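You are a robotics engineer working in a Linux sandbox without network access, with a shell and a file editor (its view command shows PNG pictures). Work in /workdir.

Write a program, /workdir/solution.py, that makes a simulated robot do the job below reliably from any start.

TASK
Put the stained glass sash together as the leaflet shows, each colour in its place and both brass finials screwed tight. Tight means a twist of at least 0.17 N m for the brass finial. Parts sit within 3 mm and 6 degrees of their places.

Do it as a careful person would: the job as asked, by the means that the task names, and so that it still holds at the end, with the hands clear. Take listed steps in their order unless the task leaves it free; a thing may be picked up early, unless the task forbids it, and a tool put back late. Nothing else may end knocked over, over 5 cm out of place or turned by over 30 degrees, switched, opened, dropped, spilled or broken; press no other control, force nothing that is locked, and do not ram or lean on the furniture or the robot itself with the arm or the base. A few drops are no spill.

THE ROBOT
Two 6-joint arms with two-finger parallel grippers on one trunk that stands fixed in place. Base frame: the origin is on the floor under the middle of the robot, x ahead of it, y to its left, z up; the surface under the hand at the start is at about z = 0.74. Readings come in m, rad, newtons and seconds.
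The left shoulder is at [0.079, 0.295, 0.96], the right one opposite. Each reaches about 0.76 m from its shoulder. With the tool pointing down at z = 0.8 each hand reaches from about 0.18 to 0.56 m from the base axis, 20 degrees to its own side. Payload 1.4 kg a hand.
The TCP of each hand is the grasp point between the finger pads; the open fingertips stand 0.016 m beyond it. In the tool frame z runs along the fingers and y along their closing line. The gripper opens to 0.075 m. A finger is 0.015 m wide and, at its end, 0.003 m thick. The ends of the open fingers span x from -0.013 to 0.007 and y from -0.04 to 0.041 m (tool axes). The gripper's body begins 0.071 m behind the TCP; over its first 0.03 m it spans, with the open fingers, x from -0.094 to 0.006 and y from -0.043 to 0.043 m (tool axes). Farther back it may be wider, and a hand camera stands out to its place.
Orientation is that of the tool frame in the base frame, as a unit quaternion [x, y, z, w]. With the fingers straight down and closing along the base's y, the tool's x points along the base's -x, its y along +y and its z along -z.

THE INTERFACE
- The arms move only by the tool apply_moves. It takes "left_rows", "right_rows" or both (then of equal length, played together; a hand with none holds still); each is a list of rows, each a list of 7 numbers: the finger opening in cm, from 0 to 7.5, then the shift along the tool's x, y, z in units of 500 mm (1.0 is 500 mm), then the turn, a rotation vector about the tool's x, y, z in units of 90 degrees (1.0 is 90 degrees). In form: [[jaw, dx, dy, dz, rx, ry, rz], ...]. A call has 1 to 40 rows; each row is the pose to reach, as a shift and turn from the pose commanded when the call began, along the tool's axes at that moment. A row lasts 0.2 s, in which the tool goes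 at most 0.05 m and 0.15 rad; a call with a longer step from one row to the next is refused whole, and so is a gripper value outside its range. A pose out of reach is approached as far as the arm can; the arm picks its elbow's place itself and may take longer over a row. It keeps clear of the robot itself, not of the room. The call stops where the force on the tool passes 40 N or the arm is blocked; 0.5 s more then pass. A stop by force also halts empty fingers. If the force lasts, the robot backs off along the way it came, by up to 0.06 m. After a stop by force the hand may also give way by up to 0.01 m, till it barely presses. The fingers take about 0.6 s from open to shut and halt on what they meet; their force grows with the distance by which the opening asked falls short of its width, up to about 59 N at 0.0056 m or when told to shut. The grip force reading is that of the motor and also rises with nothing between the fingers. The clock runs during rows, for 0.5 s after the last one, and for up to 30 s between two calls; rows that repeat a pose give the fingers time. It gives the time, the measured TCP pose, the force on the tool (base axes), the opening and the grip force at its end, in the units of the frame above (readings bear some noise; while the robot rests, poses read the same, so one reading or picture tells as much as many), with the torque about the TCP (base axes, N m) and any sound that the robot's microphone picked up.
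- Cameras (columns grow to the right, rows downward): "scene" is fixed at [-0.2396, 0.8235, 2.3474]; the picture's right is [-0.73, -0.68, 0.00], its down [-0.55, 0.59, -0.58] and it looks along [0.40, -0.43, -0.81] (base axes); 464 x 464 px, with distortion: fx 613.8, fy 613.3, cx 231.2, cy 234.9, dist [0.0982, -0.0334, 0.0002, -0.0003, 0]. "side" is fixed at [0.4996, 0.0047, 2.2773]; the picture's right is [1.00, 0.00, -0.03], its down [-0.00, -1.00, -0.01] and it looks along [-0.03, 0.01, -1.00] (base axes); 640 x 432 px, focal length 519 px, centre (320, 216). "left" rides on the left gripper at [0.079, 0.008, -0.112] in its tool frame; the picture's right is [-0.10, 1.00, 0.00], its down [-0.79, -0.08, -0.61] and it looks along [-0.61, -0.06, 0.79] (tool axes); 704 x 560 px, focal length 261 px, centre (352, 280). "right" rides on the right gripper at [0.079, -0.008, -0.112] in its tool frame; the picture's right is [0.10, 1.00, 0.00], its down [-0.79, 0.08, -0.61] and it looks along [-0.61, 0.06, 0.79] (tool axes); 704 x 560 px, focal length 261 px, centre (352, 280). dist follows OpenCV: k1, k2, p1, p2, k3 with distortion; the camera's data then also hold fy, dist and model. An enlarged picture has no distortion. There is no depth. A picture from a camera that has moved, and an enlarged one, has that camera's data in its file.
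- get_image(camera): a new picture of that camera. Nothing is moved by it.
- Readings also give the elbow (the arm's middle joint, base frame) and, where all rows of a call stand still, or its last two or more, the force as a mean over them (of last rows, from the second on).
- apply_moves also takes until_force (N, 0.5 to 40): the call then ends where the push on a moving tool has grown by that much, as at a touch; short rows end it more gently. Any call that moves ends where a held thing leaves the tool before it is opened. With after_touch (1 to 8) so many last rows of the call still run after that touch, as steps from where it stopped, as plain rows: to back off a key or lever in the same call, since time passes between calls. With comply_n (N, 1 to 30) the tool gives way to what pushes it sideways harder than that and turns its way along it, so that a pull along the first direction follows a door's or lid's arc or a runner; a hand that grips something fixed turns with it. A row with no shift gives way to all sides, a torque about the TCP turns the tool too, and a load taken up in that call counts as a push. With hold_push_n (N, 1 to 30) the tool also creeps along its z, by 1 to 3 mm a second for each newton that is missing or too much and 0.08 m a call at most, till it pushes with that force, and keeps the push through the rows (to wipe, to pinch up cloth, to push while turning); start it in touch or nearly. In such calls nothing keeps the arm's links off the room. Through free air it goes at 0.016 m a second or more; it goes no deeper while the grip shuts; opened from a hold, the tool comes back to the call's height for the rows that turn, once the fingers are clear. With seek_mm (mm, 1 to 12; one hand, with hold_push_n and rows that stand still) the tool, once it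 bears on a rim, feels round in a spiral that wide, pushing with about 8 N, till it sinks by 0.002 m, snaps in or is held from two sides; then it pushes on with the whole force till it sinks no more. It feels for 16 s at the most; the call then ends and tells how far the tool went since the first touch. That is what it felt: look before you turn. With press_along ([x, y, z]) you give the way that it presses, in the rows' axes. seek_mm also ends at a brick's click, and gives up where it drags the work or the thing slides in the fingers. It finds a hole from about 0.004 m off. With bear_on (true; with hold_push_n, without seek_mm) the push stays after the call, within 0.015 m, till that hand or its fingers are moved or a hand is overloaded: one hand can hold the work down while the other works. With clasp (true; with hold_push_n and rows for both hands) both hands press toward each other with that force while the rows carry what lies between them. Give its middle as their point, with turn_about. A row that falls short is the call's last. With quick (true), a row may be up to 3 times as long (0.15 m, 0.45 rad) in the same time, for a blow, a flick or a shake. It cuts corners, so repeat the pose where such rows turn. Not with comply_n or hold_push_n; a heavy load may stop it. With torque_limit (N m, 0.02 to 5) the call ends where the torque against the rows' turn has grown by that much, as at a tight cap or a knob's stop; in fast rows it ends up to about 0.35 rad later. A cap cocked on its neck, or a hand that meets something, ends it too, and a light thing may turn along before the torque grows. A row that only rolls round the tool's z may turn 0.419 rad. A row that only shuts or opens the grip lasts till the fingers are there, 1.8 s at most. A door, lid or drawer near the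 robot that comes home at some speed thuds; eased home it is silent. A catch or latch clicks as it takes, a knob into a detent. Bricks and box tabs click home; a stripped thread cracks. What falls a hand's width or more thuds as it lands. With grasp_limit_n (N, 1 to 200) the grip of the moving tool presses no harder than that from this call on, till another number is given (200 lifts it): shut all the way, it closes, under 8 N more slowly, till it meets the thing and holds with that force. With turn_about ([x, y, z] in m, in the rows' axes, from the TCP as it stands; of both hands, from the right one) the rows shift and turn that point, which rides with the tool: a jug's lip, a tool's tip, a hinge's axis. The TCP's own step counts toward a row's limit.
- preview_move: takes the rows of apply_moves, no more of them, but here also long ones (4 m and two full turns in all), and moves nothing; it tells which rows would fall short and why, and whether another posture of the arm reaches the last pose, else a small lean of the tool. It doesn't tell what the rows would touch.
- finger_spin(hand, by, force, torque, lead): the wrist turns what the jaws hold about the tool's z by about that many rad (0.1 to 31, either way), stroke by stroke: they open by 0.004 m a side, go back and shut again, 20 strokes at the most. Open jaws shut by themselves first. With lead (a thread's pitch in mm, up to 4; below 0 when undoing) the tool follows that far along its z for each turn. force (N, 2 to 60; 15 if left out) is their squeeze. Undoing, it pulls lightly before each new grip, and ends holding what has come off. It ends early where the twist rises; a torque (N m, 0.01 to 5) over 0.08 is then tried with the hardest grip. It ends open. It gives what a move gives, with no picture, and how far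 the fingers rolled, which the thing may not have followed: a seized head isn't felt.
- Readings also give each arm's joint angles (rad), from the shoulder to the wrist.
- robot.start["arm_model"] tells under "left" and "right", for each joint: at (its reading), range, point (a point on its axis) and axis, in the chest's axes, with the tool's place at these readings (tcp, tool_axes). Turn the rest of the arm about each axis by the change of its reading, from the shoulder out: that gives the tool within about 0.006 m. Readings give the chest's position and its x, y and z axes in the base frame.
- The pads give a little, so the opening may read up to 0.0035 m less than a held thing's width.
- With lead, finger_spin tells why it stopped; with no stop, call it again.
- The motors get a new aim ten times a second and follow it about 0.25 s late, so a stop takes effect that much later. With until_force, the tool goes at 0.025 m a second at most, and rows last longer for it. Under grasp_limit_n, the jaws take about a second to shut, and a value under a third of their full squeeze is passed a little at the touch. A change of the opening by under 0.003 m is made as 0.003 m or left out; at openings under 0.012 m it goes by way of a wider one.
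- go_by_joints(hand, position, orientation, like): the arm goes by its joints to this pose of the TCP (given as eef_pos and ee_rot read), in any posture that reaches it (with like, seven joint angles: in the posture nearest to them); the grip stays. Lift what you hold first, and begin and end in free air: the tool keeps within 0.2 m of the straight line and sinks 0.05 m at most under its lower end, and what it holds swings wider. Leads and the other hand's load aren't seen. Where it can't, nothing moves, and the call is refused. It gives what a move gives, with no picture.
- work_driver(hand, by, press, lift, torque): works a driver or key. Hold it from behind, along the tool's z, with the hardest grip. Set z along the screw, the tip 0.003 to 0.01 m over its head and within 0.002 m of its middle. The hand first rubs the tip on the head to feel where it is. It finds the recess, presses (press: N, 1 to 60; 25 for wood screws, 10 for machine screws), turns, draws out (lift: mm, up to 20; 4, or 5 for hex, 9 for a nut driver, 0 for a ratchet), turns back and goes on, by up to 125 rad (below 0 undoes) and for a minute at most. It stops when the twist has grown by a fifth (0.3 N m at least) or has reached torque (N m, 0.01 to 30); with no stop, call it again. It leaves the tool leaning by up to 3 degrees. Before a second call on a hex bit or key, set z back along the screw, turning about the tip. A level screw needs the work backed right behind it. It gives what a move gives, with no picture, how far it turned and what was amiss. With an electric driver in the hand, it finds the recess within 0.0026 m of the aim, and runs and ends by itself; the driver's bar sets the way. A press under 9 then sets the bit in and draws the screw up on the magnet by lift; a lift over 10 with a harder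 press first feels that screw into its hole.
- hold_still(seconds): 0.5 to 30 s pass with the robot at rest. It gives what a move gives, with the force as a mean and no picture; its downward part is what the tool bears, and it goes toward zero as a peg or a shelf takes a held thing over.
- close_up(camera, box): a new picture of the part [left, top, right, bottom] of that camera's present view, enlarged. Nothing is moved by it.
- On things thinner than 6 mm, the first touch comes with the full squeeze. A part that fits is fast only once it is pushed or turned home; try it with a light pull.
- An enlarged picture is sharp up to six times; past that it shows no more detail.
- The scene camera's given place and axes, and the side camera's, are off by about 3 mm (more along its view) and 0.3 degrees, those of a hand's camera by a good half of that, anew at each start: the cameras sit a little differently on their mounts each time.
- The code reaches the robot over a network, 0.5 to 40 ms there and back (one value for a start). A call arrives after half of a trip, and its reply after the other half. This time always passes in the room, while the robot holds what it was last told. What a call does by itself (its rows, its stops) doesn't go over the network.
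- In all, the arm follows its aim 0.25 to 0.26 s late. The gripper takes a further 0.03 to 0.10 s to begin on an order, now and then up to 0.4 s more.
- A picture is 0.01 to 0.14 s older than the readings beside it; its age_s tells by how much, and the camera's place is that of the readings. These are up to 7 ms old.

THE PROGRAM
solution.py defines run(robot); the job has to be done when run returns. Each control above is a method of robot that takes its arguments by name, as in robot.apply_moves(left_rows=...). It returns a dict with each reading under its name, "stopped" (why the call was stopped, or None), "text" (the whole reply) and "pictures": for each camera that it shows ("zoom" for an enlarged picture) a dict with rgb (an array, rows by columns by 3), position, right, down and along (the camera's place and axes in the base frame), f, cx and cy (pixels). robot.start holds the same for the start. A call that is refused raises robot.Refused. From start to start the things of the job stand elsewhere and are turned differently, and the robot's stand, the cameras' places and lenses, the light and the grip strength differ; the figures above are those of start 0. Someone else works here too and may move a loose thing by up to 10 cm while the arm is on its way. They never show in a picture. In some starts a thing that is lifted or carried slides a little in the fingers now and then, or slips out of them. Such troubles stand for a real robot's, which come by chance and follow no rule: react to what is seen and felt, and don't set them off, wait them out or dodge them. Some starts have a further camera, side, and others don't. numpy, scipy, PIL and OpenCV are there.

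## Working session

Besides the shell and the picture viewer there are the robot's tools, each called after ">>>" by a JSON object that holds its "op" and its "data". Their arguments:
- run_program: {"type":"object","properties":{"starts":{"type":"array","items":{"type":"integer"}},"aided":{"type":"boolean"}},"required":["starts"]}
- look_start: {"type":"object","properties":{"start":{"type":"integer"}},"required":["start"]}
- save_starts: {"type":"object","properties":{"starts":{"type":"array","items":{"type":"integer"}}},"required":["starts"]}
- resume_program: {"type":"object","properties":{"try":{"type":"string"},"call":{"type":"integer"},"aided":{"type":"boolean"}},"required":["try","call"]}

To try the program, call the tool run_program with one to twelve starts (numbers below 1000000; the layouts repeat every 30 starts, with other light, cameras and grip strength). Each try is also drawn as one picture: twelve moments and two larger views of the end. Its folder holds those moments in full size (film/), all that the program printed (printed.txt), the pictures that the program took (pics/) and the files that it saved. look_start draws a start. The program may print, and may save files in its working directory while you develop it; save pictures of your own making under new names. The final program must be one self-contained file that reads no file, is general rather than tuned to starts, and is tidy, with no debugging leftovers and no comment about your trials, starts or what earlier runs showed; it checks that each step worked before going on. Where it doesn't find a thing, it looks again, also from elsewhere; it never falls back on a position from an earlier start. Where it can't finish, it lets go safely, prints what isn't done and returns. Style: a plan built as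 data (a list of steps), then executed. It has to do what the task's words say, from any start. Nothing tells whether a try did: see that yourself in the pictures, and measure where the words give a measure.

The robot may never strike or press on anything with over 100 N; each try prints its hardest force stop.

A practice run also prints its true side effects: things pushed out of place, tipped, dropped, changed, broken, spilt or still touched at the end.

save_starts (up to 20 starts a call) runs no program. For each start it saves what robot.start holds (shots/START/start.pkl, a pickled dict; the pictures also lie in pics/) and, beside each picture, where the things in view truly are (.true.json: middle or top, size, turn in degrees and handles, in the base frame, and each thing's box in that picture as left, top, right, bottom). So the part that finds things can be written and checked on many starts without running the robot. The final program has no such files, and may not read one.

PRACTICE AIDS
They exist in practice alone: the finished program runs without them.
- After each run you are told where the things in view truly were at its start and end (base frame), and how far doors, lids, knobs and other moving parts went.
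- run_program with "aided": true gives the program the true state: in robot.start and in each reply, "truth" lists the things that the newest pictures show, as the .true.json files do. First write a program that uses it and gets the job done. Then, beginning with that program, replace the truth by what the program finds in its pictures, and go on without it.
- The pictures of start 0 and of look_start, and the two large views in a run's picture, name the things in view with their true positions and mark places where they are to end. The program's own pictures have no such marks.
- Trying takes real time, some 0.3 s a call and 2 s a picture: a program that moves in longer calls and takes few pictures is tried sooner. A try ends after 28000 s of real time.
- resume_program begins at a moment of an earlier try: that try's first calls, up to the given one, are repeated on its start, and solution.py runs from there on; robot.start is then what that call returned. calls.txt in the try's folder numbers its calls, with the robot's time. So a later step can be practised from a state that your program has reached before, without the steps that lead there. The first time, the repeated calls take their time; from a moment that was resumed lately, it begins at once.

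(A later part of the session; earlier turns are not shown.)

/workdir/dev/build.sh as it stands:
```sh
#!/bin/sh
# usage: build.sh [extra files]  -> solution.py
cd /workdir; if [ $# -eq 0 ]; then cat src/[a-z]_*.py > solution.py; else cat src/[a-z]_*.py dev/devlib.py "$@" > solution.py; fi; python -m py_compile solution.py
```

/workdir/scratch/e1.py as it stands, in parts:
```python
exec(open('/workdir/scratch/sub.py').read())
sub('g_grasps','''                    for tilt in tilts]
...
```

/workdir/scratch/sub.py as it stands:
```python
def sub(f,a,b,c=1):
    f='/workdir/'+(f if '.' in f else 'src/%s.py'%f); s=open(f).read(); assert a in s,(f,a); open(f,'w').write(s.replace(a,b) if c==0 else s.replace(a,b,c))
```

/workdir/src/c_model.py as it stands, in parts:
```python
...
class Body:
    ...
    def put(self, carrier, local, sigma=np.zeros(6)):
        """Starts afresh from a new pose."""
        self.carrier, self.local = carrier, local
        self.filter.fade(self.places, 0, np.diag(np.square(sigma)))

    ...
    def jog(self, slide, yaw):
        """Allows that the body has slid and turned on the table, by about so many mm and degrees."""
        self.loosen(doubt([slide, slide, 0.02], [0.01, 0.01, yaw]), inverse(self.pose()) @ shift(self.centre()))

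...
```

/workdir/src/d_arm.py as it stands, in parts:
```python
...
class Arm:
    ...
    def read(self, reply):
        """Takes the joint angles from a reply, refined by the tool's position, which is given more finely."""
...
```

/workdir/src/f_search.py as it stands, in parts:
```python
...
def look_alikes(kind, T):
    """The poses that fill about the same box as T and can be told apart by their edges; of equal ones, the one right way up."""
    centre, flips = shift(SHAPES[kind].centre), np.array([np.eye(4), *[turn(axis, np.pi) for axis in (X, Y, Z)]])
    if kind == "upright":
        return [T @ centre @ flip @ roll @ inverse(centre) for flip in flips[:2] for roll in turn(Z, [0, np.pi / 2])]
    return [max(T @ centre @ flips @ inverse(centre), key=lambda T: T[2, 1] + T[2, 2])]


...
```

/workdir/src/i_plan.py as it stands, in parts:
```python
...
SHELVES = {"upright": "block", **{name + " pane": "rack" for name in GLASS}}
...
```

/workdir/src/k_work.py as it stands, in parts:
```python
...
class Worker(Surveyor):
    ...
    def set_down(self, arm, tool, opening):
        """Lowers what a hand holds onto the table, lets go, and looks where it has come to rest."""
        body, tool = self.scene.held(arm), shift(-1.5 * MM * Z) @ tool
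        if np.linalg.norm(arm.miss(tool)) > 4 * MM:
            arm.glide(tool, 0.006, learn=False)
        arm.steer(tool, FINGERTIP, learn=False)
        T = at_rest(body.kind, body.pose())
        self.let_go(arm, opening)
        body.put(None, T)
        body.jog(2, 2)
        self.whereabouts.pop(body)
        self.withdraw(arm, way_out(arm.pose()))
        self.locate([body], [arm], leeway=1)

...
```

```bash
cd /workdir; grep -n -v ' site ' scratch/st/rmz164.log | grep -E 'INJ|inj|###|CARRY|down at|lose|lost' | head -40 | cut -c1-200; cat scratch/fz.py | head -80
```

```text
4:[4 0s w1745] CARRY cross bar to (26,0,-85)
12:[22 0s w1746]   down at (26,0,-87)
13:[22 0s w1746] CARRY rack to (50,31,-84)
20:[40 0s w1747]   down at (50,31,-84)
21:[40 0s w1747] CARRY frame to (35,-0,-90)
28:[54 0s w1747]   down at (34,-1,-270)
96:[194 0s w1766] ### Couldn't set in the blue pane at -87.4 mm yet: INJECTED lost blue pane.
122:[272 0s w1772] ### Couldn't set in the blue pane at -87.4 mm yet: the blue pane doesn't go in.
135:[289 0s w1808] CARRY cross bar to (32,56,-43)
143:[307 0s w1819]   down at (32,57,-44)
144:[307 0s w1819] CARRY finial to (43,-14,-22)
146:[309 0s w1819] ### Couldn't set in the blue pane at -87.4 mm yet: dropped/moved finial r39.
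156:[309 0s w1851] CARRY finial to (46,-11,-99)
164:[324 0s w1852]   down at (48,-11,-92)
189:[324 0s w1914] ### Couldn't set in the blue pane at -87.4 mm yet: no hand can bring the blue pane to its seat.
223:[324 0s w2006] ### Couldn't set in the blue pane at -87.4 mm yet: no hand can bring the blue pane to its seat.
257:[324 0s w2099] ### Couldn't set in the blue pane at -87.4 mm yet: no hand can bring the blue pane to its seat.
291:[324 0s w2190] ### Couldn't set in the blue pane at -87.4 mm yet: no hand can bring the blue pane to its seat.
325:[324 0s w2282] ### Couldn't set in the blue pane at -87.4 mm yet: no hand can bring the blue pane to its seat.
327:[324 0s w2282] CARRY rack to (58,31,-84)
334:[341 0s w2282]   down at (58,31,-86)
335:[343 0s w2283] END 6 {'go_by_joints': [70, 0.0, 0], 'apply_moves': [10355, 0.25000000000000006, 65166], 'close_up': [4111, 0.01, 0], 'get_image': [332, 0.0, 0]} cpu 2244.113869102
# fz.py mode seeds : fault injection in the mock (on top of st.py's layouts). mode letters as in st.py
import sys,collections
_src=open('/workdir/scratch/st.py').read(); _head,_tail=_src.split('ATTEMPTS=4')
exec(_head)
RG=[None]; P=dict(stop=.008,lost=.025,stuck=.1,slide=.08,gone=.3); ARMED=[False]
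def hit(k): return BUILDER[0].done>0 and RG[0].uniform()<P[k]
_apply,_gbj=Mock.apply_moves,Mock.go_by_joints
def apply_moves(s,left_rows=None,right_rows=None,**k):
    h='left' if left_rows else 'right'; rows=left_rows or right_rows; cmd=s.__dict__.setdefault('cmd',dict(s.q)); was=s.q[h]; s.q[h]=cmd[h]; stop=len(rows)>3 and 'torque_limit' not in k and hit('stop')
    if stop: rows=rows[:RG[0].integers(1,len(rows))]
    _apply(s,**{h+'_rows':rows},**k); moved_=np.abs(s.q[h]-cmd[h])>1e-3; cmd[h]=s.q[h]
    s.q[h]=np.where(moved_,np.clip(cmd[h]+RG[0].normal(0,[.001,.0025,.0025,.0025,.002,.002]),JOINT_LOW,JOINT_HIGH),was)
    if stop: cmd[h]=s.q[h]
    r=s.reply(); r['stopped']='INJECTED stop' if stop else None; return r
def go_by_joints(s,hand,**k): r=_gbj(s,hand,**k); s.__dict__.setdefault('cmd',dict(s.q))[hand]=s.q[hand]; return r
Mock.apply_moves,Mock.go_by_joints=apply_moves,go_by_joints
class Injected(Lost):
    def __str__(s): return 'INJECTED lost '+s.body.kind
@wrap(Hands,'locate')
def _(old,s,bodies,arms,*a,**k):
    rg=RG[0]; b=bodies[0]
    if hit('lost'): raise Injected(bodies[rg.integers(len(bodies))])
    old(s,bodies,arms,*a,**k)
    for arm in arms:
        s.scene.filter.mean[arm.drift]=rg.normal(0,.5*DRIFT_DOUBT); base=s.__dict__.setdefault('cal',{}).setdefault(arm.hand,s.scene.filter.mean[arm.places].copy())
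        s.scene.filter.mean[arm.places]=base+rg.normal(0,.04*ARM_DOUBT)
    if isinstance(b.carrier,Arm) and not getattr(b,'slid',0) and b.kind not in LEVEL_LOADS and hit('slide'):
        ways=other_poses(b); b.slid=1
        if ways: b.put(b.carrier,*ways[rg.integers(len(ways))]); log('SLID',b)
@wrap(Builder,'refind')
def _(old,s,body,places):
    if not body.carrier and len(places)==1 and hit('gone'): return s.lose(body)
    old(s,body,places)
@wrap(Surveyor,'look_for_missing')
def _(old,s,arm,fallen):
    for g in list(s.missing):
        if RG[0].uniform()<.5:
            if g[0].carrier: g[0].put(None,at_rest(g[0].kind,g[0].pose()) if not isinstance(g[0].carrier,Body) else g[0].pose()); log('FOUND LOOSE',g[0])
            s.scene.bodies+=g; s.missing.remove(g)
@wrap(Worker,'insert')
def _(old,s,f): s.stuck=hit('stuck'); old(s,f)
@wrap(Worker,'enter')
def _(old,s,f,eyes,start,aside,pushes):
    if not s.stuck: return old(s,f,eyes,start,aside,pushes)
    f.arm.glide(f.tool(f.entry-RG[0].uniform(0,f.entry-f.inside),aside)); return False
@wrap(Worker,'set_down')
def _(old,s,arm,*a):
    b=s.scene.held(arm); old(s,arm,*a); rg=RG[0]; k=.008 if b.kind=='finial' else .003; T=b.pose()
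    N=shift([*rg.normal(0,k,2),0])@shift(T[:3,3])@turn(Z,rg.normal(0,k/b.shape.radius/2))@shift(-T[:3,3])@T
    if gaps(apply(N,b.shape.skin)[None],0,s.scene.poses([b]))[0]>0: b.put(None,N); b.jog(1,1)
def print(*a,**k):
    if k: return _p(*a,**k)
    log('###',*a); e=sys.exc_info()[1]
    if e is not None:
        tb=traceback.extract_tb(e.__traceback__); at=' > '.join(f.name for f in tb if f.name not in('_','<lambda>','achieve')); log('    at',at)
        if not isinstance(e,Trouble): log(traceback.format_exc())
        if 'INJECTED' in str(e) or 'dropped' in str(e) or "go in" in str(e) and BUILDER[0].stuck: NOTES.append('i')
        else: NOTES.append(str(e)[:44]+'@'+'>'.join(at.split(' > ')[:3])); dump(BUILDER[0],'fail')
_p=_print; MODE+='z'; ATTEMPTS=8
for SEED in (s for a in SEEDS for s in (range(*map(int,a.split(':'))) if ':' in a else [int(a)])):
    LOG=open('/workdir/scratch/st/%s%d.log'%(MODE,SEED),'w'); m=Mock(SEED%30); NOTES.clear(); t=time.process_time(); _print=lambda *a,**k: k and _p(*a,**k)
    RG[0]=np.random.default_rng(SEED+1000); ARMED[0]=True; run(m); own=collections.Counter(n for n in NOTES if n!='i')
    _p(MODE,SEED,'OK' if BUILDER[0].done==len(PLAN) else 'FAIL@%d'%BUILDER[0].done,m.calls,'%.0fs'%(time.process_time()-t),'inj',NOTES.count('i'),own.most_common(3),flush=True)
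```

```bash
cd /workdir; sed -n 1,330p src/i_plan.py
```

```text
# ---------------------------------------------------------------------------------------------------------------------
# The steps of the leaflet. A part's seat lies at x along the frame and z above the table. The other numbers are heights
# over the seat: at 'entry' the part first meets the frame, at 'inside' it can't catch on anything any more, and from
# 'fall' on it may be let go, where the wedge-shaped fingers can't follow it down between the uprights. All in mm.
# A finial's seat is the start of its thread.

Step = namedtuple("Step", "kind x z entry inside fall")
RAIL_SURFACE, THREAD = STILE_TOP + 20, 5.8
STEPS = [
    *[Step("upright", x, 9, 17, 9, 0) for x in (-MORTISE_X, MORTISE_X)],
    *[Step(colour + " pane", x, 26, 137, 129, 48) for colour, x in (("blue", BAY_X), ("red", 0), ("blue", -BAY_X))],
    *[Step("cross bar", x, 86.7, 76.3, 68, 30) for x in (-BAY_X, 0, BAY_X)],
    *[Step(colour + " pane", x, 97.4, 65.6, 58, 0) for colour, x in (("yellow", BAY_X), ("green", 0), ("yellow", -BAY_X))],
    Step("head rail", 0, STILE_TOP, 32, 3.5, 0),
    *[Step("finial", x, RAIL_SURFACE + THREAD, 6.2, 2.7, 0) for x in (-STUD_X, STUD_X)],
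]
SHELVING = Step("any part", 0, 0, 16, 7, 0)


def seat_of(step, height=0.0):
    return shift([step.x * MM, 0, step.z * MM + height])


def twists_of(kind):
    """The turns about the upright axis that leave a part as it is."""
    return turn(Z, np.arange(0, 360, 15 if kind == "finial" else 180) * DEG)


# ---------------------------------------------------------------------------------------------------------------------
# Planning, on tables of poses: which hand takes a part and how, and what has to be moved first to bring it in reach.

Carry = namedtuple("Carry", "body arm grasp goal cost holder", defaults=[None])
Placed = namedtuple("Placed", "shape name")
LEAST_GAPS, DRAG_DOUBT, STROKE_STEP = np.array([2.5, 2.5, 1, -0.5]) * MM, 0.3, 5 * DEG
LEVEL_LOADS, FIXTURES = ("frame", "rack"), ("rack", "block", "leaflet")
ON_ITS_SIDE = shift(38 * MM * Z) @ turn(Z, [0, 0, np.pi, np.pi]) @ turn(Y, 2 * [np.pi / 2, -np.pi / 2]) @ shift(-32 * MM * Z)
SHELVES = {"upright": "block", **{name + " pane": "rack" for name in GLASS}}


def first_of(ways):
    return next(filter(None, ways), None)


def cost_of(way):
    return way.cost if way else np.inf


def on_its_side(part, T):
    return SHELVES.get(part.kind) == "rack" and abs(T[2, 0]) > 0.9


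def ways_to_raise(part, T):
    """The grasps for a fallen part and its stances in a slot. A pane can be pinched off the table only by its long edges,
    and so comes to stand on a short one; from there it can be turned by a corner."""
    if part.kind == "upright":
        return GRASPS["lying upright"], twists_of(part.kind)
    return (GRASPS["lying pane"], ON_ITS_SIDE) if abs(T[2, 1]) > 0.8 else (GRASPS["standing pane"], twists_of(part.kind))


def slides(body, grasp):
    """Whether a load is slid over the table: the grasp couldn't hold it level, or shut fingers only bear on it."""
    return grasp.widths < (0.025 if body.kind in LEVEL_LOADS else 1 * MM)


def stays_level(body, grasp):
    return body.kind in LEVEL_LOADS or slides(body, grasp)


def arrives(move, site):
    return np.allclose(move.goal[:3, 3], site[:3, 3])


def ways_to_lay(kind, T):
    """The rests in which a part may be set down, the better first. A bar on its side can be turned far enough to fall flat."""
    rest = rest_of(kind, T)
    if kind == "finial" and rest[2, 2] < -0.1:
        return [FINIAL_LYING, rest]
    if kind in ("cross bar", "head rail") and abs(rest[2, 2]) < 0.5:
        return [*turn(X, np.array([15, 42]) * DEG * rest[2, 1]), rest]
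    return [rest]


def lift_of(body):
    return 0.024 if isinstance(body.carrier, Body) else 0.008


def riders(standing, body):
    """A body and what it carries, as far as the plan hasn't taken that off."""
    return [b for b, T in standing.items() if b is body or isinstance(b, Body) and b.rides_on(body)
            and np.allclose(inverse(standing[body]) @ T, inverse(body.pose()) @ b.pose(), atol=0.01)]


def moved(standing, body, T):
    """The poses after a body has been put at T, along with what it carries."""
    return {**standing, **{b: T @ inverse(standing[body]) @ standing[b] for b in riders(standing, body)}}


def without(standing, *bodies):
    gone = [b for body in bodies for b in riders(standing, body)]
    return {b: T for b, T in standing.items() if b not in gone}


def swept(body, start, goal):
    """The room that a body needs to slide from one pose to another."""
    return {Placed(body.shape, (body, k)): T for k, T in enumerate(between(start, goal, 5))}


def elbow_room(body, T):
    """The room that a hand needs round a small part."""
    spot = shift([*apply(T, [body.shape.centre])[0, :2], TABLE_Z])
    return {Placed(SHAPES["rack"], (body, k)): spot @ turn(Z, k * np.pi / 2) for k in (0, 1)}


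def is_near(body, standing, others, distance):
    return gaps(apply(standing[body], body.shape.skin)[None], 0, others)[0] < distance


def built_before(step):
    """The frame and the parts that are in it when a step begins, in the frame's axes."""
    return {Placed(SHAPES["frame"], None): np.eye(4), **{Placed(SHAPES[s.kind], s): seat_of(s) for s in STEPS[:STEPS.index(step)]}}


def lowest_heights(step, grasps, opening):
    """For each grasp (in the seat's axes), how near to the seat the hand can bring the part; infinite if not near enough."""
    heights = np.r_[np.arange(0, step.fall + 1, 2), np.linspace(step.fall + 8, step.entry + 20, 3)] * MM
    built, hand = built_before(step), hand_balls(opening)
    free = np.ones(len(grasps), bool)
    lowest = np.full(len(grasps), np.inf)
    for height in heights[::-1]:
        free[free] = gaps(apply(seat_of(step, height) @ grasps[free], hand[:, :3]), hand[:, 3], built) > 1.5 * MM
        lowest[free & (height <= step.fall * MM)] = height
    return lowest


def stroke_for(seat, arms):
    """A hand for a finial on its stud, and a clockwise run of poses, over 200 degrees at the most, in which it can hold it.
    The fingers slant only where the wrist can't point them straight down."""
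    strokes = []
    for grasp in SCREWING_GRASPS:
        turns = turn(Z, np.arange(2 * np.pi, -2 * np.pi, -STROKE_STEP)) @ grasp
        for arm in arms:
            q = arm.solve(seat @ shift([[-THREAD * MM * Z], [0.03 * Z]]) @ turns)
            able = np.flatnonzero(np.isfinite(posture_costs(q)).all(axis=0))
            run = max(np.split(able, np.flatnonzero(np.diff(able) > 1) + 1), key=len)
            spare = max(0, len(run) - 41) // 2
            strokes.append((arm, turns[run[spare:len(run) - spare]]))
        arm, turns = max(strokes, key=lambda stroke: len(stroke[1]))
        if len(turns) > 20:
            break
    return arm, turns


class Planner:
    """Its variety is raised after a failure, so that other ways get their turn; its least gap is lowered where it finds no way."""

    def __init__(self, scene, frame):
        self.scene, self.frame, self.falls, self.seats, self.site = scene, frame, {}, {}, np.eye(4)
        self.random, self.variety, self.least_gap = np.random.default_rng(0), 0.0, LEAST_GAPS[0]

    def reach_costs(self, arm, T, grasps, standing, lift, costs, enough):
        """Adds to each grasp's cost that of taking or leaving a body at T, and of lifting it from there. The cheapest grasps are
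        checked till enough of them are found free; the cost of all others is infinite."""
        tools, checked = T @ grasps.poses, np.full(len(costs), np.inf)
        able = np.flatnonzero(np.isfinite(costs) & (tools[:, 2, 2] < -0.3))
        out = way_out(tools[able])
        q = arm.solve(shift(np.array([0 * out, 0.02 * out, 0.045 * out, 0 * out + lift * Z])) @ tools[able])
        costs = costs[able] + posture_costs(q).max(axis=0)
        order = np.argsort(costs)[:np.isfinite(costs).sum()]
        for k in np.split(order, range(enough, len(order), 30)):
            for postures in (q[:1], q[1:]):
                if len(k):
                    openings = np.tile(grasps.openings[able[k]], len(postures))
                    gap = hand_gaps(arm, postures[:, k].reshape(-1, 6), openings, standing, 2 * MM).reshape(-1, len(k)).min(axis=0)
                    costs[k] += 150 * np.maximum(0, 6 * MM - gap)
                    k = k[gap > self.least_gap]
            checked[able[k]] = costs[k]
            if np.isfinite(checked).sum() >= enough:
                break
        return checked

    def taking_costs(self, arm, body, grasps, standing, costs, enough):
        costs = costs + self.random.uniform(0, self.variety, len(costs))
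        return self.reach_costs(arm, standing[body], grasps, standing, lift_of(body), costs, enough)

    def seat_costs(self, arm, step, site):
        """The cost of each twist and grasp of the part for setting it into the frame at that site."""
        grasps = GRASPS[step.kind]
        poses, square = twists_of(step.kind)[:, None] @ grasps.poses, ~grasps.rough
        if step not in self.falls:
            self.falls[step] = np.full(poses.shape[:2], np.inf)
            falls = lowest_heights(step, poses[:, square].reshape(-1, 4, 4), grasps.widths[square].max() + 4 * MM)
            self.falls[step][:, square] = falls.reshape(len(poses), -1)
        if not np.array_equal(site, self.site):
            self.site, self.seats = site, {}
        if (arm, step) not in self.seats:
            liking = {"upright": 8 * grasps.points[:, 2], "finial": grasps.poses[:, 2, 2] + 1}
            costs = grasps.costs + liking.get(step.kind, 0) + 80 * self.falls[step]
            able = np.isfinite(costs)
            heights = np.array([self.falls[step][able], np.full(able.sum(), (step.entry + 22) * MM)])
            q = arm.solve(site @ shift(heights[..., None] * Z) @ seat_of(step) @ poses[able], margin=1.3)
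            costs[able] += posture_costs(q).max(axis=0) + 0.1 * np.nan_to_num(np.abs(q[0, :, 4] - np.pi / 2))
            self.seats[arm, step] = costs
        return self.seats[arm, step]

    def fitting(self, step, part, standing):
        """The best way to take a part and set it into the frame, or None."""
        site, grasps, twists, ways = standing[self.frame], GRASPS[part.kind], twists_of(part.kind), []
        for arm in self.scene.arms:
            costs = self.seat_costs(arm, step, site)
            least = costs.min(axis=0)
            costs = costs + self.taking_costs(arm, part, grasps, standing, least, 4) - np.where(np.isfinite(least), least, 0)
            twist, k = np.unravel_index(np.argsort(costs, axis=None)[:min(16, np.isfinite(costs).sum())], costs.shape)
            if len(k):
                q = arm.solve(site @ seat_of(step, step.entry * MM) @ twists[twist] @ grasps.poses[k], margin=0)
                free = hand_gaps(arm, q, grasps.widths[k], without(standing, part)) > 0
                ways += [Carry(part, arm, chosen(grasps, j), seat_of(step) @ twists[i], costs[i, j], self.frame)
                         for i, j in zip(twist[free], k[free])]
        return min(ways, key=lambda way: way.cost, default=None)

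    def level_path(self, arm, body, grasp, standing, goal):
        """Poses along which a heavy body can be carried level to the goal, or None."""
        start, others = standing[body], without(standing, body)
        load, step, share = load_points(self.scene, body), as_twist(inverse(start) @ goal), np.linspace(0, 1, 25)
        leads = (1, 2, 0.5) if abs(step[5]) > 0.3 else (1,)
        for height, lead in itertools.product((0.001,) if slides(body, grasp) else (0.008, 0.045, 0.07, 0.1), leads):
            poses = shift(height * Z) @ start @ [as_pose(step * np.repeat([gone, gone ** lead], 3)) for gone in share]
            q = arm.solve(poses @ grasp.poses)
            if np.isnan(q).any() or np.abs(np.diff(q, axis=0)).max() > 0.5:
                continue
            room = np.minimum(gaps(apply(poses, load), 0, others), hand_gaps(arm, q, grasp.widths, others, 0.02))
            growth = 0.03 * share * (body.kind in LEVEL_LOADS)
            if np.all(room > np.minimum(0.012, np.minimum(room[0] + growth, room[-1] + growth[::-1]) - 3 * MM)):
                return poses
        return None

    def carrying(self, body, standing, goals, worth=lambda goal: 0, grasps=None, enough=1):
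        """The best way to carry a body to one of the first few goals that will do; worth(goal) is the cost of leaving it there."""
        grasps, takes, found = grasps or GRASPS[body.kind], [], []
        for arm in self.scene.arms:
            costs = self.taking_costs(arm, body, grasps, standing, grasps.costs, 40)
            able = np.flatnonzero(np.isfinite(costs))
            if len(able) and len(goals):
                q = arm.solve(goals[:, None] @ grasps.poses[able[::1 + len(able) * len(goals) // 8000]])
                takes.append((arm, costs, np.isfinite(posture_costs(q)).any(axis=1)))
        for k in np.flatnonzero(np.any([reach for _, _, reach in takes] or [[False]], axis=0))[:50]:
            after, ways = moved(standing, body, goals[k]), []
            for arm, costs, reach in takes:
                total = self.reach_costs(arm, goals[k], grasps, after, 0.02, costs, 6) if reach[k] else []
                ways += [Carry(body, arm, chosen(grasps, j), goals[k], total[j]) for j in np.flatnonzero(np.isfinite(total))]
            further = worth(goals[k]) if ways else np.inf
            for way in sorted(ways, key=lambda way: way.cost)[:8] if np.isfinite(further) else []:
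                if not stays_level(body, way.grasp) or self.level_path(way.arm, body, way.grasp, standing, way.goal) is not None:
                    found.append(way._replace(cost=way.cost + further))
                    break
            if len(found) >= enough:
                break
        return min(found, key=lambda way: way.cost, default=None)

    def free_places(self, body, rest, worlds):
        spots = grid(np.arange(0.24, 0.62, 0.02), np.arange(-0.56, 0.57, 0.02), [TABLE_Z - apply(rest, body.shape.skin)[:, 2].min()])
        return self.handy(body, (shift(spots) @ turn(Z, self.random.uniform(0, 2 * np.pi, (4, len(spots))))).reshape(-1, 4, 4) @ rest, worlds)

    def places_near(self, body, standing, yaws):
        x, y, yaw = grid(*[np.arange(-0.1, 0.11, 0.02)] * 2, yaws).T
        return self.handy(body, shift(np.column_stack([x, y, 0 * x])) @ standing[body] @ turn(Z, yaw), [standing])

    def handy(self, body, goals, worlds):
        """Those poses on the table that keep clear of everything in each of these worlds; the handier ones first."""
        points = apply(goals, body.shape.skin[::1 + len(body.shape.skin) // 30])
        points[..., 2] = TABLE_Z + 4 * MM
        room = np.min([gaps(points, 0.02, without(world, body)) + 0.02 for world in worlds], axis=0)
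        reach = np.min([np.abs(np.linalg.norm(goals[:, :2, 3] - arm_base(hand)[:2], axis=1) - 0.37) for hand in SIDE], axis=0)
        costs = 4 * reach - 20 * room + np.abs(goals[:, 1, 3]) + self.random.uniform(0, 0.4, len(goals))
        usable = np.flatnonzero((room > 0.022) & (self.scene.inside_table(points).min(axis=1) > 0.03))
        return goals[usable[np.argsort(costs[usable])]]

    def errand(self, step, part, now, later, reserved):
        """A move, to be made now, that brings a part nearer to being fitted when the table looks as it will later."""
        def fitted_from(goal):
            return cost_of(self.fitting(step, part, {**later, part: goal}))

        def taken_from(goal):
            return min(self.taking_costs(arm, part, grasps, {**now, part: goal}, square_costs, 2).min() for arm in fitters)

        grasps = GRASPS[part.kind]
        square_costs = np.where(grasps.rough, np.inf, grasps.costs)
        fitters = [arm for arm in self.scene.arms if np.isfinite(self.seat_costs(arm, step, later[self.frame])).any()]
        for worlds, worth in (([now, {**later, **reserved}], fitted_from), ([now], taken_from)):
            for rest in ways_to_lay(part.kind, now[part]):
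                goals = self.free_places(part, rest, worlds)
                near = [np.linalg.norm(goals[:, :2, 3] - arm_base(arm.hand)[:2], axis=1) < 0.53 for arm in fitters]
                move = self.carrying(part, now, goals[np.any(near, axis=0)], lambda goal: worth(at_rest(part.kind, goal)), enough=3)
                if move:
                    return move
        return None

    def shelving(self, step, part, standing, in_hand=False):
        """The best way to stand a fallen part in a free slot from which it can be fitted, or first turned; or None."""
        (grasps, stances), ways = ways_to_raise(part, standing[part]), []
        slots = [(holder, slot) for holder in self.scene.all(SHELVES[part.kind]) for _, slot in CONTENTS[holder.kind]
                 if gaps(apply(standing[holder] @ slot, [[0, 0, 0.03]])[None], 0, without(standing, part))[0] > 0]
        for arm in self.scene.arms:
            costs = grasps.costs if in_hand else self.taking_costs(arm, part, grasps, standing, grasps.costs, 60)
            for (holder, slot), stance in itertools.product(slots, stances) if np.isfinite(costs).any() else []:
                after = {**standing, part: standing[holder] @ slot @ stance}
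                total = self.reach_costs(arm, after[part], grasps, after, 0.04, costs, 1)
                if np.isfinite(total).any():
                    ways.append((Carry(part, arm, chosen(grasps, total.argmin()), slot @ stance, total.min(), holder), after))
        return next((way for way, after in sorted(ways, key=lambda pair: pair[0].cost)
                     if self.fitting(step, part, after) or on_its_side(part, after[part]) and self.shelving(step, part, after)), None)

    def raising(self, step, part, now):
        """A move for a pane or an upright that has fallen: it is stood in a slot, or it or a holder is first put where that can be done."""
        def putting(body, goals, grasps=None, in_hand=False):
            return self.carrying(body, now, goals, lambda goal: cost_of(self.shelving(step, part, moved(now, body, goal), in_hand)), grasps)

        def places_for(holder):
            if holder.kind == "rack":
                return self.places_near(holder, now, np.arange(-90, 91, 30) * DEG)
            return self.free_places(holder, np.eye(4), [now]) if len(riders(now, holder)) == 1 else []

        rest = rest_of(part.kind, now[part])
        if self.shelving(step, part, now, in_hand=True):
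            return self.shelving(step, part, now) or putting(part, self.free_places(part, rest, [now]), ways_to_raise(part, rest)[0])
        return first_of(putting(holder, places_for(holder), in_hand=True) for holder in self.scene.all(SHELVES[part.kind]))

    def least_taking_cost(self, part, standing):
        grasps = ways_to_raise(part, standing[part])[0] if part.kind in SHELVES else GRASPS[part.kind]
```

```bash
cd /workdir; sed -n 330,509p src/i_plan.py; sed -n 96,135p scratch/st/rmz164.log | cut -c1-170; ls scratch/st/rmz164*
```

```text
        grasps = ways_to_raise(part, standing[part])[0] if part.kind in SHELVES else GRASPS[part.kind]
        return min(self.taking_costs(arm, part, grasps, standing, grasps.costs, 2).min() for arm in self.scene.arms)

    def dragging(self, part, now, world):
        """For a part that no hand can take in that world, a way to drag it to where one can; lengthwise, if it might tip over."""
        def taken_from(goal):
            return self.least_taking_cost(part, {**now, part: at_rest(part.kind, goal)})

        if np.isfinite(self.least_taking_cost(part, world)):
            return None
        rest, goals = rest_of(part.kind, now[part]), self.places_near(part, now, [0])
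        size, ways = np.ptp(apply(rest, part.shape.box), axis=0), (goals - now[part])[:, :3, 3] @ (now[part] @ inverse(rest))[:3, :3]
        tipping = np.max(np.abs(unit(ways)) / size, axis=1) * size[2] > 0.46
        return self.carrying(part, now, np.vstack([goals[~tipping], goals[tipping]]), taken_from, presses(part.kind, rest), 5)

    def station(self, rack, jobs, standing):
        """The nearest place for a rack from which its panes can be fitted with ease, or else the first few of them."""
        nearer, aside, yaw = grid(np.arange(0, 0.22, 0.01), np.arange(-0.09, 0.091, 0.015), (-0.25, 0, 0.25)).T
        order = np.argsort(np.hypot(nearer, 1.3 * aside) + 0.1 * np.abs(yaw))
        goals = (shift(np.column_stack([-nearer, aside, 0 * yaw])) @ standing[rack] @ turn(Z, yaw))[order]
        points, start, others = apply(goals, rack.shape.skin[::4]), apply(standing[rack], rack.shape.skin[::4]), without(standing, rack)
        on_the_way = np.min([gaps(start + share * (points - start), 0, others) for share in (0.25, 0.5, 0.75)], axis=0)
        goals = goals[(gaps(points, 0, others) > 0.015) & (on_the_way > 0.012) & (self.scene.inside_table(points).min(axis=1) > 0.02)]
        easy = []
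        for step, pane in jobs:
            able = {arm: np.isfinite(self.seat_costs(arm, step, standing[self.frame])).any(axis=0) for arm in self.scene.arms}
            easy.append(np.any([(posture_costs(arm.solve(goals[:, None] @ pane.relative() @ GRASPS[pane.kind].poses[k][::1 + k.sum() // 20]))
                                 < 0.1).any(axis=1) for arm, k in able.items()], axis=0))
        for count in range(len(jobs), 0, -1):
            for goal in goals[np.all(easy[:count], axis=0)][:60:2]:
                if all(self.fitting(step, pane, moved(standing, rack, goal)) for step, pane in jobs[:count]):
                    return goal
        return None

    def sliding(self, rack, standing, goals):
        """A way to slide a rack to one of the goals; where its cleats are out of reach, to draw it nearer by the top of a pane."""
        hooks, T = GRASPS["hooked pane"], standing[rack]
        hooks = chosen(hooks, gaps(apply(T, hooks.points)[:, None], 0, standing) < 0)
        nearer = T @ shift(np.outer((0.07, 0.055, 0.04), -np.sign(T[0, 1]) * Y))
        nearer = nearer[gaps(apply(nearer, rack.shape.skin), 0, without(standing, rack)) > 0.01]
        far = goals[0, 0, 3] < T[0, 3] - 0.04
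        return self.carrying(rack, standing, goals) or far and self.carrying(rack, standing, nearer, grasps=hooks)

    def jobs(self, steps, standing):
        """Gives each step its part: of a kind, the farther left a part stands, the farther left its seat."""
        parts = {}
        for kind in {step.kind for step in steps}:
            loose = sorted((body for body in self.scene.all(kind) if body.carrier is not self.frame), key=lambda b: standing[b][1, 3])
            parts.update(zip(sorted((step for step in steps if step.kind == kind), key=lambda step: step.x), loose))
        return [(step, parts[step]) for step in steps]

    def heavy_move(self, body, goal, now):
        """A way to bring a rack or the frame to its goal, or part of the way where no one grasp will do."""
        def clear(goals):
            return goals[gaps(apply(goals, body.shape.skin), 0, without(now, body)) > 8 * MM]

        if not len(clear(goal[None])):
            return None
        if body is not self.frame:
            return self.sliding(body, now, goal[None])
        goals = goal @ twists_of("frame")[:1 + (len(riders(now, body)) == 1)]
        way = min(map(as_twist, inverse(now[body]) @ goals), key=lambda twist: abs(twist[5]))
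        stages = now[body] @ [as_pose(way * np.repeat(shares, 3)) for shares in grid((0.7, 0.5, 0.3), (0.5, 0, 1))]
        return self.carrying(body, now, goals, enough=2) or np.linalg.norm(way[:3]) > 0.15 and self.carrying(body, now, clear(stages))

    def spare_blocks(self, standing):
        """The block isn't needed any more once both uprights are in the frame."""
        def is_in(upright):
            return np.allclose((inverse(standing[self.frame]) @ standing[upright])[1:3, 3], [0, STEPS[0].z * MM], atol=0.01)

        return self.scene.all("block") if all(map(is_in, self.scene.all("upright"))) else []

    def targets(self, site, jobs, now):
        """Where the frame and the racks have to go, as far as they aren't there, and the room to be kept free for that."""
        targets, reserved, bare = {}, {}, without(now, *[part for _, part in jobs if not part.carrier])
        if not np.allclose(site, now[self.frame]):
            targets[self.frame] = reserved[Placed(self.frame.shape, (self.frame, None))] = site
            way = self.heavy_move(self.frame, site, bare)
            if way and (slides(self.frame, way.grasp) or not arrives(way, site)):
                reserved.update(swept(self.frame, now[self.frame], way.goal))
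        bare = moved(bare, self.frame, site)
        for rack in self.scene.all("rack"):
            panes = [(step, pane) for step, pane in jobs if pane.carrier is rack and not on_its_side(pane, now[pane])]
            if all(self.fitting(step, pane, without(bare, *self.scene.all("block"))) for step, pane in panes):
                continue
            goal = self.station(rack, panes, bare)
            if self.spare_blocks(now) and (goal is None or not self.heavy_move(rack, goal, bare)):
                goal = self.station(rack, panes, without(bare, *self.spare_blocks(now)))
            if goal is not None:
                targets[rack] = goal
                reserved.update(swept(rack, now[rack], goal))
        return targets, reserved

    def next_move(self, site, jobs, now, targets, reserved, given_up):
        """The light things are moved first, while the middle of the table is free. One that can't be taken is given up
        till its neighbours have made room, and dragged if its turn comes before that."""
        later = now
        for body, goal in targets.items():
            later = moved(later, body, goal)
        for block in self.spare_blocks(now):
            if is_near(block, now, reserved, 0.012):
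                return self.carrying(block, now, self.free_places(block, np.eye(4), [now, {**later, **reserved}]))
        for step, part in jobs:
            loose = part not in given_up and (not part.carrier or on_its_side(part, now[part]))
            if loose and (is_near(part, now, reserved, 0.014) or not self.fitting(step, part, later)):
                move = self.raising(step, part, now) if part.kind in SHELVES else self.errand(step, part, now, later, reserved)
                move = move or self.dragging(part, now, {part: now[part]})
                if not move:
                    given_up.add(part)
                    reserved.update(elbow_room(part, now[part]))
                move = move or self.next_move(site, jobs, now, targets, reserved, given_up)
                return move or step is jobs[0][0] and self.dragging(part, now, now)
            later = {**later, part: site @ seat_of(step)}
        return first_of(self.heavy_move(body, goal, now) for body, goal in reversed(targets.items()))

    def preparation(self, site, jobs, now):
        """The moves that make room and bring the parts in reach and the frame to the site, and the table after them."""
        (targets, reserved), moves, given_up = self.targets(site, jobs, now), [], set()
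        while len(moves) < 16 and (move := self.next_move(site, jobs, now, targets, reserved, given_up)):
            moves.append(move)
            goal = now[move.holder] @ move.goal if move.holder else at_rest(move.body.kind, move.goal)
            now = moved(now, move.body, site if arrives(move, site) and move.body is self.frame else goal)
            if move.body is self.frame and not arrives(move, site):
                targets, reserved = self.targets(site, jobs, now)
            elif move.body.kind != "rack" or not move.grasp.rough:
                targets.pop(move.body, None)
                reserved = {key: T for key, T in reserved.items() if key.name[0] is not move.body}
            given_up = {part for _, part in jobs if sum(other.body is part for other in moves) > 3}
        return moves, now

    def rehearse(self, site, jobs, now):
        """The moves to be made now for a site, and how many steps stay in doubt even if more is moved when their turn comes.
        A drag counts as a part of a doubt."""
        (moves, now), put_off, doubtful = self.preparation(site, jobs, now), [], 0
        if not np.allclose(site, now[self.frame]):
            return moves, len(jobs)
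        for number, (step, part) in enumerate(jobs):
            if not self.fitting(step, part, now):
                more, now = self.preparation(site, jobs[number:], now) if number else ([], now)
                put_off += more
                doubtful += 0.01 if self.fitting(step, part, now) else 1
            now = {**now, part: site @ seat_of(step)}
        return moves, doubtful + DRAG_DOUBT * sum(move.grasp.widths == 0 for move in moves + put_off)

    def sites(self, standing):
        """Places for the frame, the most promising first."""
        x, y, yaw = grid(np.arange(0.33, 0.455, 0.01), np.arange(-0.1, 0.101, 0.0125), np.arange(70, 111, 10) * DEG).T
        sites = shift(np.column_stack([x, y, 0 * x + TABLE_Z])) @ turn(Z, yaw)
        points = apply(sites, self.frame.shape.skin[self.frame.shape.skin[:, 2] < 0.01][::2])
        costs = 12 * np.abs(x - 0.37) + 6 * np.abs(y) + 1.5 * np.abs(yaw - np.pi / 2) + self.random.uniform(0, 2 * self.variety, len(x))
        costs[self.scene.inside_table(points).min(axis=1) < 0.02] = np.inf
        for body, T in without(standing, self.frame).items():
            if body.carrier is None:
                room = gaps(points, 0.02, {body: T}) + 0.02
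                costs += np.where(room < 0.012, np.inf, 30 * (0.05 - room)) if body.kind in FIXTURES else 0.4 * (room < 0.012) + 0.3 * (room < 0.035)
        tried = np.zeros((0, 3))
        for k in np.argsort(costs)[:np.isfinite(costs).sum()]:
            if np.all(np.linalg.norm((tried - [x[k], y[k], yaw[k]]) * [1, 1, 0.12], axis=1) > 0.024):
                tried = np.vstack([tried, [x[k], y[k], yaw[k]]])
                yield sites[k]

    def serves(self, site, steps):
        """Whether the seats of these steps are in reach with the frame at that site, and the finials can be turned there."""
        arms = self.scene.arms
        return (all(len(stroke_for(site @ seat_of(step), arms)[1]) > 15 for step in STEPS[-2:])
                and all(any(np.isfinite(self.seat_costs(arm, step, site)).any() for arm in arms) for step in steps))

    def best_preparation(self, steps, earlier_site):
        """A site for the frame, and the moves that make things ready for these steps there. The frame stays if it can."""
        now, plans, errors = self.scene.poses(), [], shift([[0, 0, 0], [0.005, 0.005, 0], [0.005, -0.005, 0]])
        sites = itertools.chain((site for site in (now[self.frame], earlier_site) if self.serves(site, steps)),
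                                (site for site in self.sites(now) if all(self.serves(T, steps) for T in errors @ site)))
        for site in itertools.islice(sites, 8):
            moves, doubtful = self.rehearse(site, self.jobs(steps, now), now)
            plans.append((doubtful, site, moves))
            if doubtful < (1 if site is now[self.frame] else DRAG_DOUBT):
                break
        if not plans:
            raise Trouble("there is no room for the frame")
        return min(plans, key=lambda plan: plan[0])[1:]
[194 0s w1766] ### Couldn't set in the blue pane at -87.4 mm yet: INJECTED lost blue pane.
[194 0s w1766]     at install > transfer > insert > align
[201 0s w1768]   look rl blue pane 0.60 d[0. 0. 0. 0. 0. 0.]; rack 0.60 d[0. 0. 0. 0. 0. 0.]
[205 0s w1768]   settle 4 [  2.01  -1.09 -13.17] -> [ 0.08  0.66 -0.82] [-0.1   0.09  0.3 ]
[207 0s w1768]   look rl blue pane 0.60 d[0. 0. 0. 0. 0. 0.]; rack 0.60 d[0. 0. 0. 0. 0. 0.]
[211 0s w1768]   settle 4 [-0.58  0.81 -5.22] -> [-4.02  0.26 -0.94] [-0.31  0.62  0.02]
[217 0s w1768]   look rl blue pane 0.60 d[0. 0. 0. 0. 0. 0.]; rack 0.60 d[0. 0. 0. 0. 0. 0.]
[217 0s w1768]   enter True (0.8 -2.0 19.3) (0.8 -1.5 21.1) (0.9 0.1 19.0) (1.2 3.8 19.9) (0.9 -0.8 17.7) (0.9 -0.3 12.9) (0.8 -1.9 9.0) (0.7 -2.6 3.5) [-0.4  0.2  0.1]
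[218 0s w1768]   lower True G(-0.3 -0.9 0.8) [-0.1  0.1  0.2]
[224 0s w1769]   look rl blue pane 0.60 d[0. 0. 0. 0. 0. 0.]
[224 0s w1769] take blue pane right hand grasp [ -4.   0.  70.   0. 160.   0.]  at [ 44.8 -25.7  77.8]
[227 0s w1769]   look r blue pane 0.60 d[0. 0. 0. 0. 0. 0.]
[229 0s w1769]   look r blue pane 0.60 d[0. 0. 0. 0. 0. 0.]
[230 0s w1769]   settle 0 [-0.34 -0.6  -1.49] -> [-0.34 -0.6  -1.49] [-0.11  0.26  0.05]
[231 0s w1769]   width 4.0 force 0
[236 0s w1772]   look rl blue pane 0.60 d[-0.  0. -0.  0.  0.  0.]; frame 0.60 d[0. 0. 0. 0. 0. 0.]
[238 0s w1772]   settle 2 [-2.75 -0.01 -7.69] -> [-0.01 -0.42 -0.3 ] [ 0.1  -0.1   0.03]
[240 0s w1772]   look rl blue pane 0.60 d[-0.  0. -0.  0.  0.  0.]; frame 0.60 d[0. 0. 0. 0. 0. 0.]
[244 0s w1772]   look rl blue pane 0.60 d[-0.  0. -0.  0.  0.  0.]; frame 0.60 d[0. 0. 0. 0. 0. 0.]
[248 0s w1772]   look rl blue pane 0.60 d[-0.  0. -0.  0.  0.  0.]; frame 0.60 d[0. 0. 0. 0. 0. 0.]
[252 0s w1772]   look rl blue pane 0.60 d[-0.  0. -0.  0.  0.  0.]; frame 0.60 d[0. 0. 0. 0. 0. 0.]
[256 0s w1772]   look rl blue pane 0.60 d[-0.  0. -0.  0.  0.  0.]; frame 0.60 d[0. 0. 0. 0. 0. 0.]
[260 0s w1772]   look rl blue pane 0.60 d[-0.  0. -0.  0.  0.  0.]; frame 0.60 d[0. 0. 0. 0. 0. 0.]
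[264 0s w1772]   look rl blue pane 0.60 d[-0.  0. -0.  0.  0.  0.]; frame 0.60 d[0. 0. 0. 0. 0. 0.]
[268 0s w1772]   look rl blue pane 0.60 d[-0.  0. -0.  0.  0.  0.]; frame 0.60 d[0. 0. 0. 0. 0. 0.]
[272 0s w1772]   look rl blue pane 0.60 d[-0.  0. -0.  0.  0.  0.]; frame 0.60 d[0. 0. 0. 0. 0. 0.]
[272 0s w1772] ### Couldn't set in the blue pane at -87.4 mm yet: the blue pane doesn't go in.
[272 0s w1772]     at install > transfer > insert
[279 0s w1774]   look rl blue pane 0.60 d[-0.  0. -0.  0.  0.  0.]; rack 0.60 d[0. 0. 0. 0. 0. 0.]
[280 0s w1774]   settle 1 [  0.59  -2.82 -15.83] -> [ 0.43  0.08 -1.  ] [ 0.04  0.07 -0.08]
[289 0s w1775]   look r blue pane 0.60 d[-0.  0.  0.  0.  0.  0.]
[289 0s w1778] site (34,-1,-270) bad 1.0 4s croL finR
[289 0s w1782] site (35,-0,90) bad 1.0 4s finR fraR
[289 0s w1786] site (35,-0,90) bad 1.0 3s finR fraR
[289 0s w1789] site (34,-9,80) bad 1.0 3s finR fraL
[289 0s w1794] site (33,-1,80) bad 1.0 5s croL finR fraR
[289 0s w1799] site (33,-6,90) bad 1.0 4s croL finR fraR
[289 0s w1804] site (36,2,90) bad 1.0 4s croL finR fraL
[289 0s w1808] site (35,-5,80) bad 1.0 4s croR finR fraL
[289 0s w1808] CARRY cross bar to (32,56,-43)
scratch/st/rmz164.log
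scratch/st/rmz164_fail4.pkl
scratch/st/rmz164_fail5.pkl
scratch/st/rmz164_fail6.pkl
scratch/st/rmz164_fail7.pkl
scratch/st/rmz164_fail8.pkl
scratch/st/rmz164_start.pkl
```

```bash
cd /workdir; export OMP_NUM_THREADS=1; cp -r src bak_src_044; python - <<'E'
exec(open('/workdir/scratch/sub.py').read())
sub('k_work',"""        body.put(None, T)
        body.jog(2, 2)
        self.whereabouts.pop(body)""","""        body.put(None, look_alikes(body.kind, T)[0] if body.kind in SHELVES else T)
        body.jog(2, 2)
        self.whereabouts.pop(body)""")
E
sh dev/build.sh dev/trace.py dev/full.py; grep -n 'RESUME\|UPTO' dev/full.py | head; (timeout 280 python scratch/fz.py rm 145 > scratch/o145.txt 2>&1 &) ; timeout 280 python scratch/fz.py rm 164 | tail -3; cat scratch/o145.txt | tail -3
```

```text
1:RESUME=None; UPTO=99
14:    if RESUME: W=load(RESUME); robot.n=int(RESUME[-8:-4])
18:        while W.done<min(UPTO,len(PLAN)):
rmz 164 OK 1688 93s inj 11 []
rmz 145 OK 1623 92s inj 6 []
```

```bash
cd /workdir; pgrep -af python | head; tail -32 solution.py; cp -r src bak_src_045
```

```text
def xy(T): return '(%.0f,%.0f,%.0f)'%(T[0,3]*100,T[1,3]*100,np.degrees(np.arctan2(T[1,1],T[0,1]))-90)
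def moves_text(moves): return ' '.join(f"{m.body.kind[:3]}{m.arm.hand[0].upper()}{'~'*int(m.grasp.rough)}{'!'*int(m.body.kind=='frame' and m.grasp.widths<.025)}" for m in moves)
@wrap(Planner,'rehearse')
def _(old,s,site,*a):
    t=time.process_time(); r=old(s,site,*a); log('site',xy(site),'bad',r[1],'%.0fs'%(time.process_time()-t),moves_text(r[0])); return r
@wrap(Worker,'carry')
def _(old,s,way): log('CARRY',way.body,'to',xy(way.goal)); old(s,way); log('  down at',xy(way.body.pose()))

RESUME=None; UPTO=99
_print=print; NOTES=[]
def print(*a,**k):
    if k: return _print(*a,**k)
    log('###',*a); e=sys.exc_info()[1]
    if e is not None:
        tb=traceback.extract_tb(e.__traceback__); log('    at',' > '.join(f.name for f in tb if f.name not in('_','<lambda>','achieve')))
        if not isinstance(e,Trouble): log(traceback.format_exc())
        if not isinstance(e,(Trouble,)) or len(NOTES)>=14 or sum(n.split(':',1)[1]==str(e)[:60] for n in NOTES[-2:])==2-('no hand' in str(e)) and 'no hand' in NOTES[-1]+'no hand'*('no hand' not in str(e)): raise KeyboardInterrupt
        NOTES.append('%d:%s'%(ROBOT[0].n,str(e)[:60])); dump(BUILDER[0],'fail_%04d.pkl'%ROBOT[0].n)
BUILDER=[None]
def run(robot):
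    ROBOT[0]=robot=Counted(robot)
    if RESUME: W=load(RESUME); robot.n=int(RESUME[-8:-4])
    else: W=Builder(robot); W.done=0
    BUILDER[0]=W
    try:
        while W.done<min(UPTO,len(PLAN)):
            dump(W,'state_%04d.pkl'%robot.n); log('TASK',W.done,PLAN[W.done].words)
            if not W.achieve(PLAN[W.done]): W.give_up(); break
            W.done+=1
        dump(W,'state_%04d.pkl'%robot.n)
    except (Exception,KeyboardInterrupt) as e: log(traceback.format_exc()); NOTES.append(repr(e.__context__ or e)[:80])
    log('END',W.done,STATS,'cpu',time.process_time()); _print('done',W.done,'of',len(PLAN),'troubles',len(NOTES),NOTES[-1:])
```

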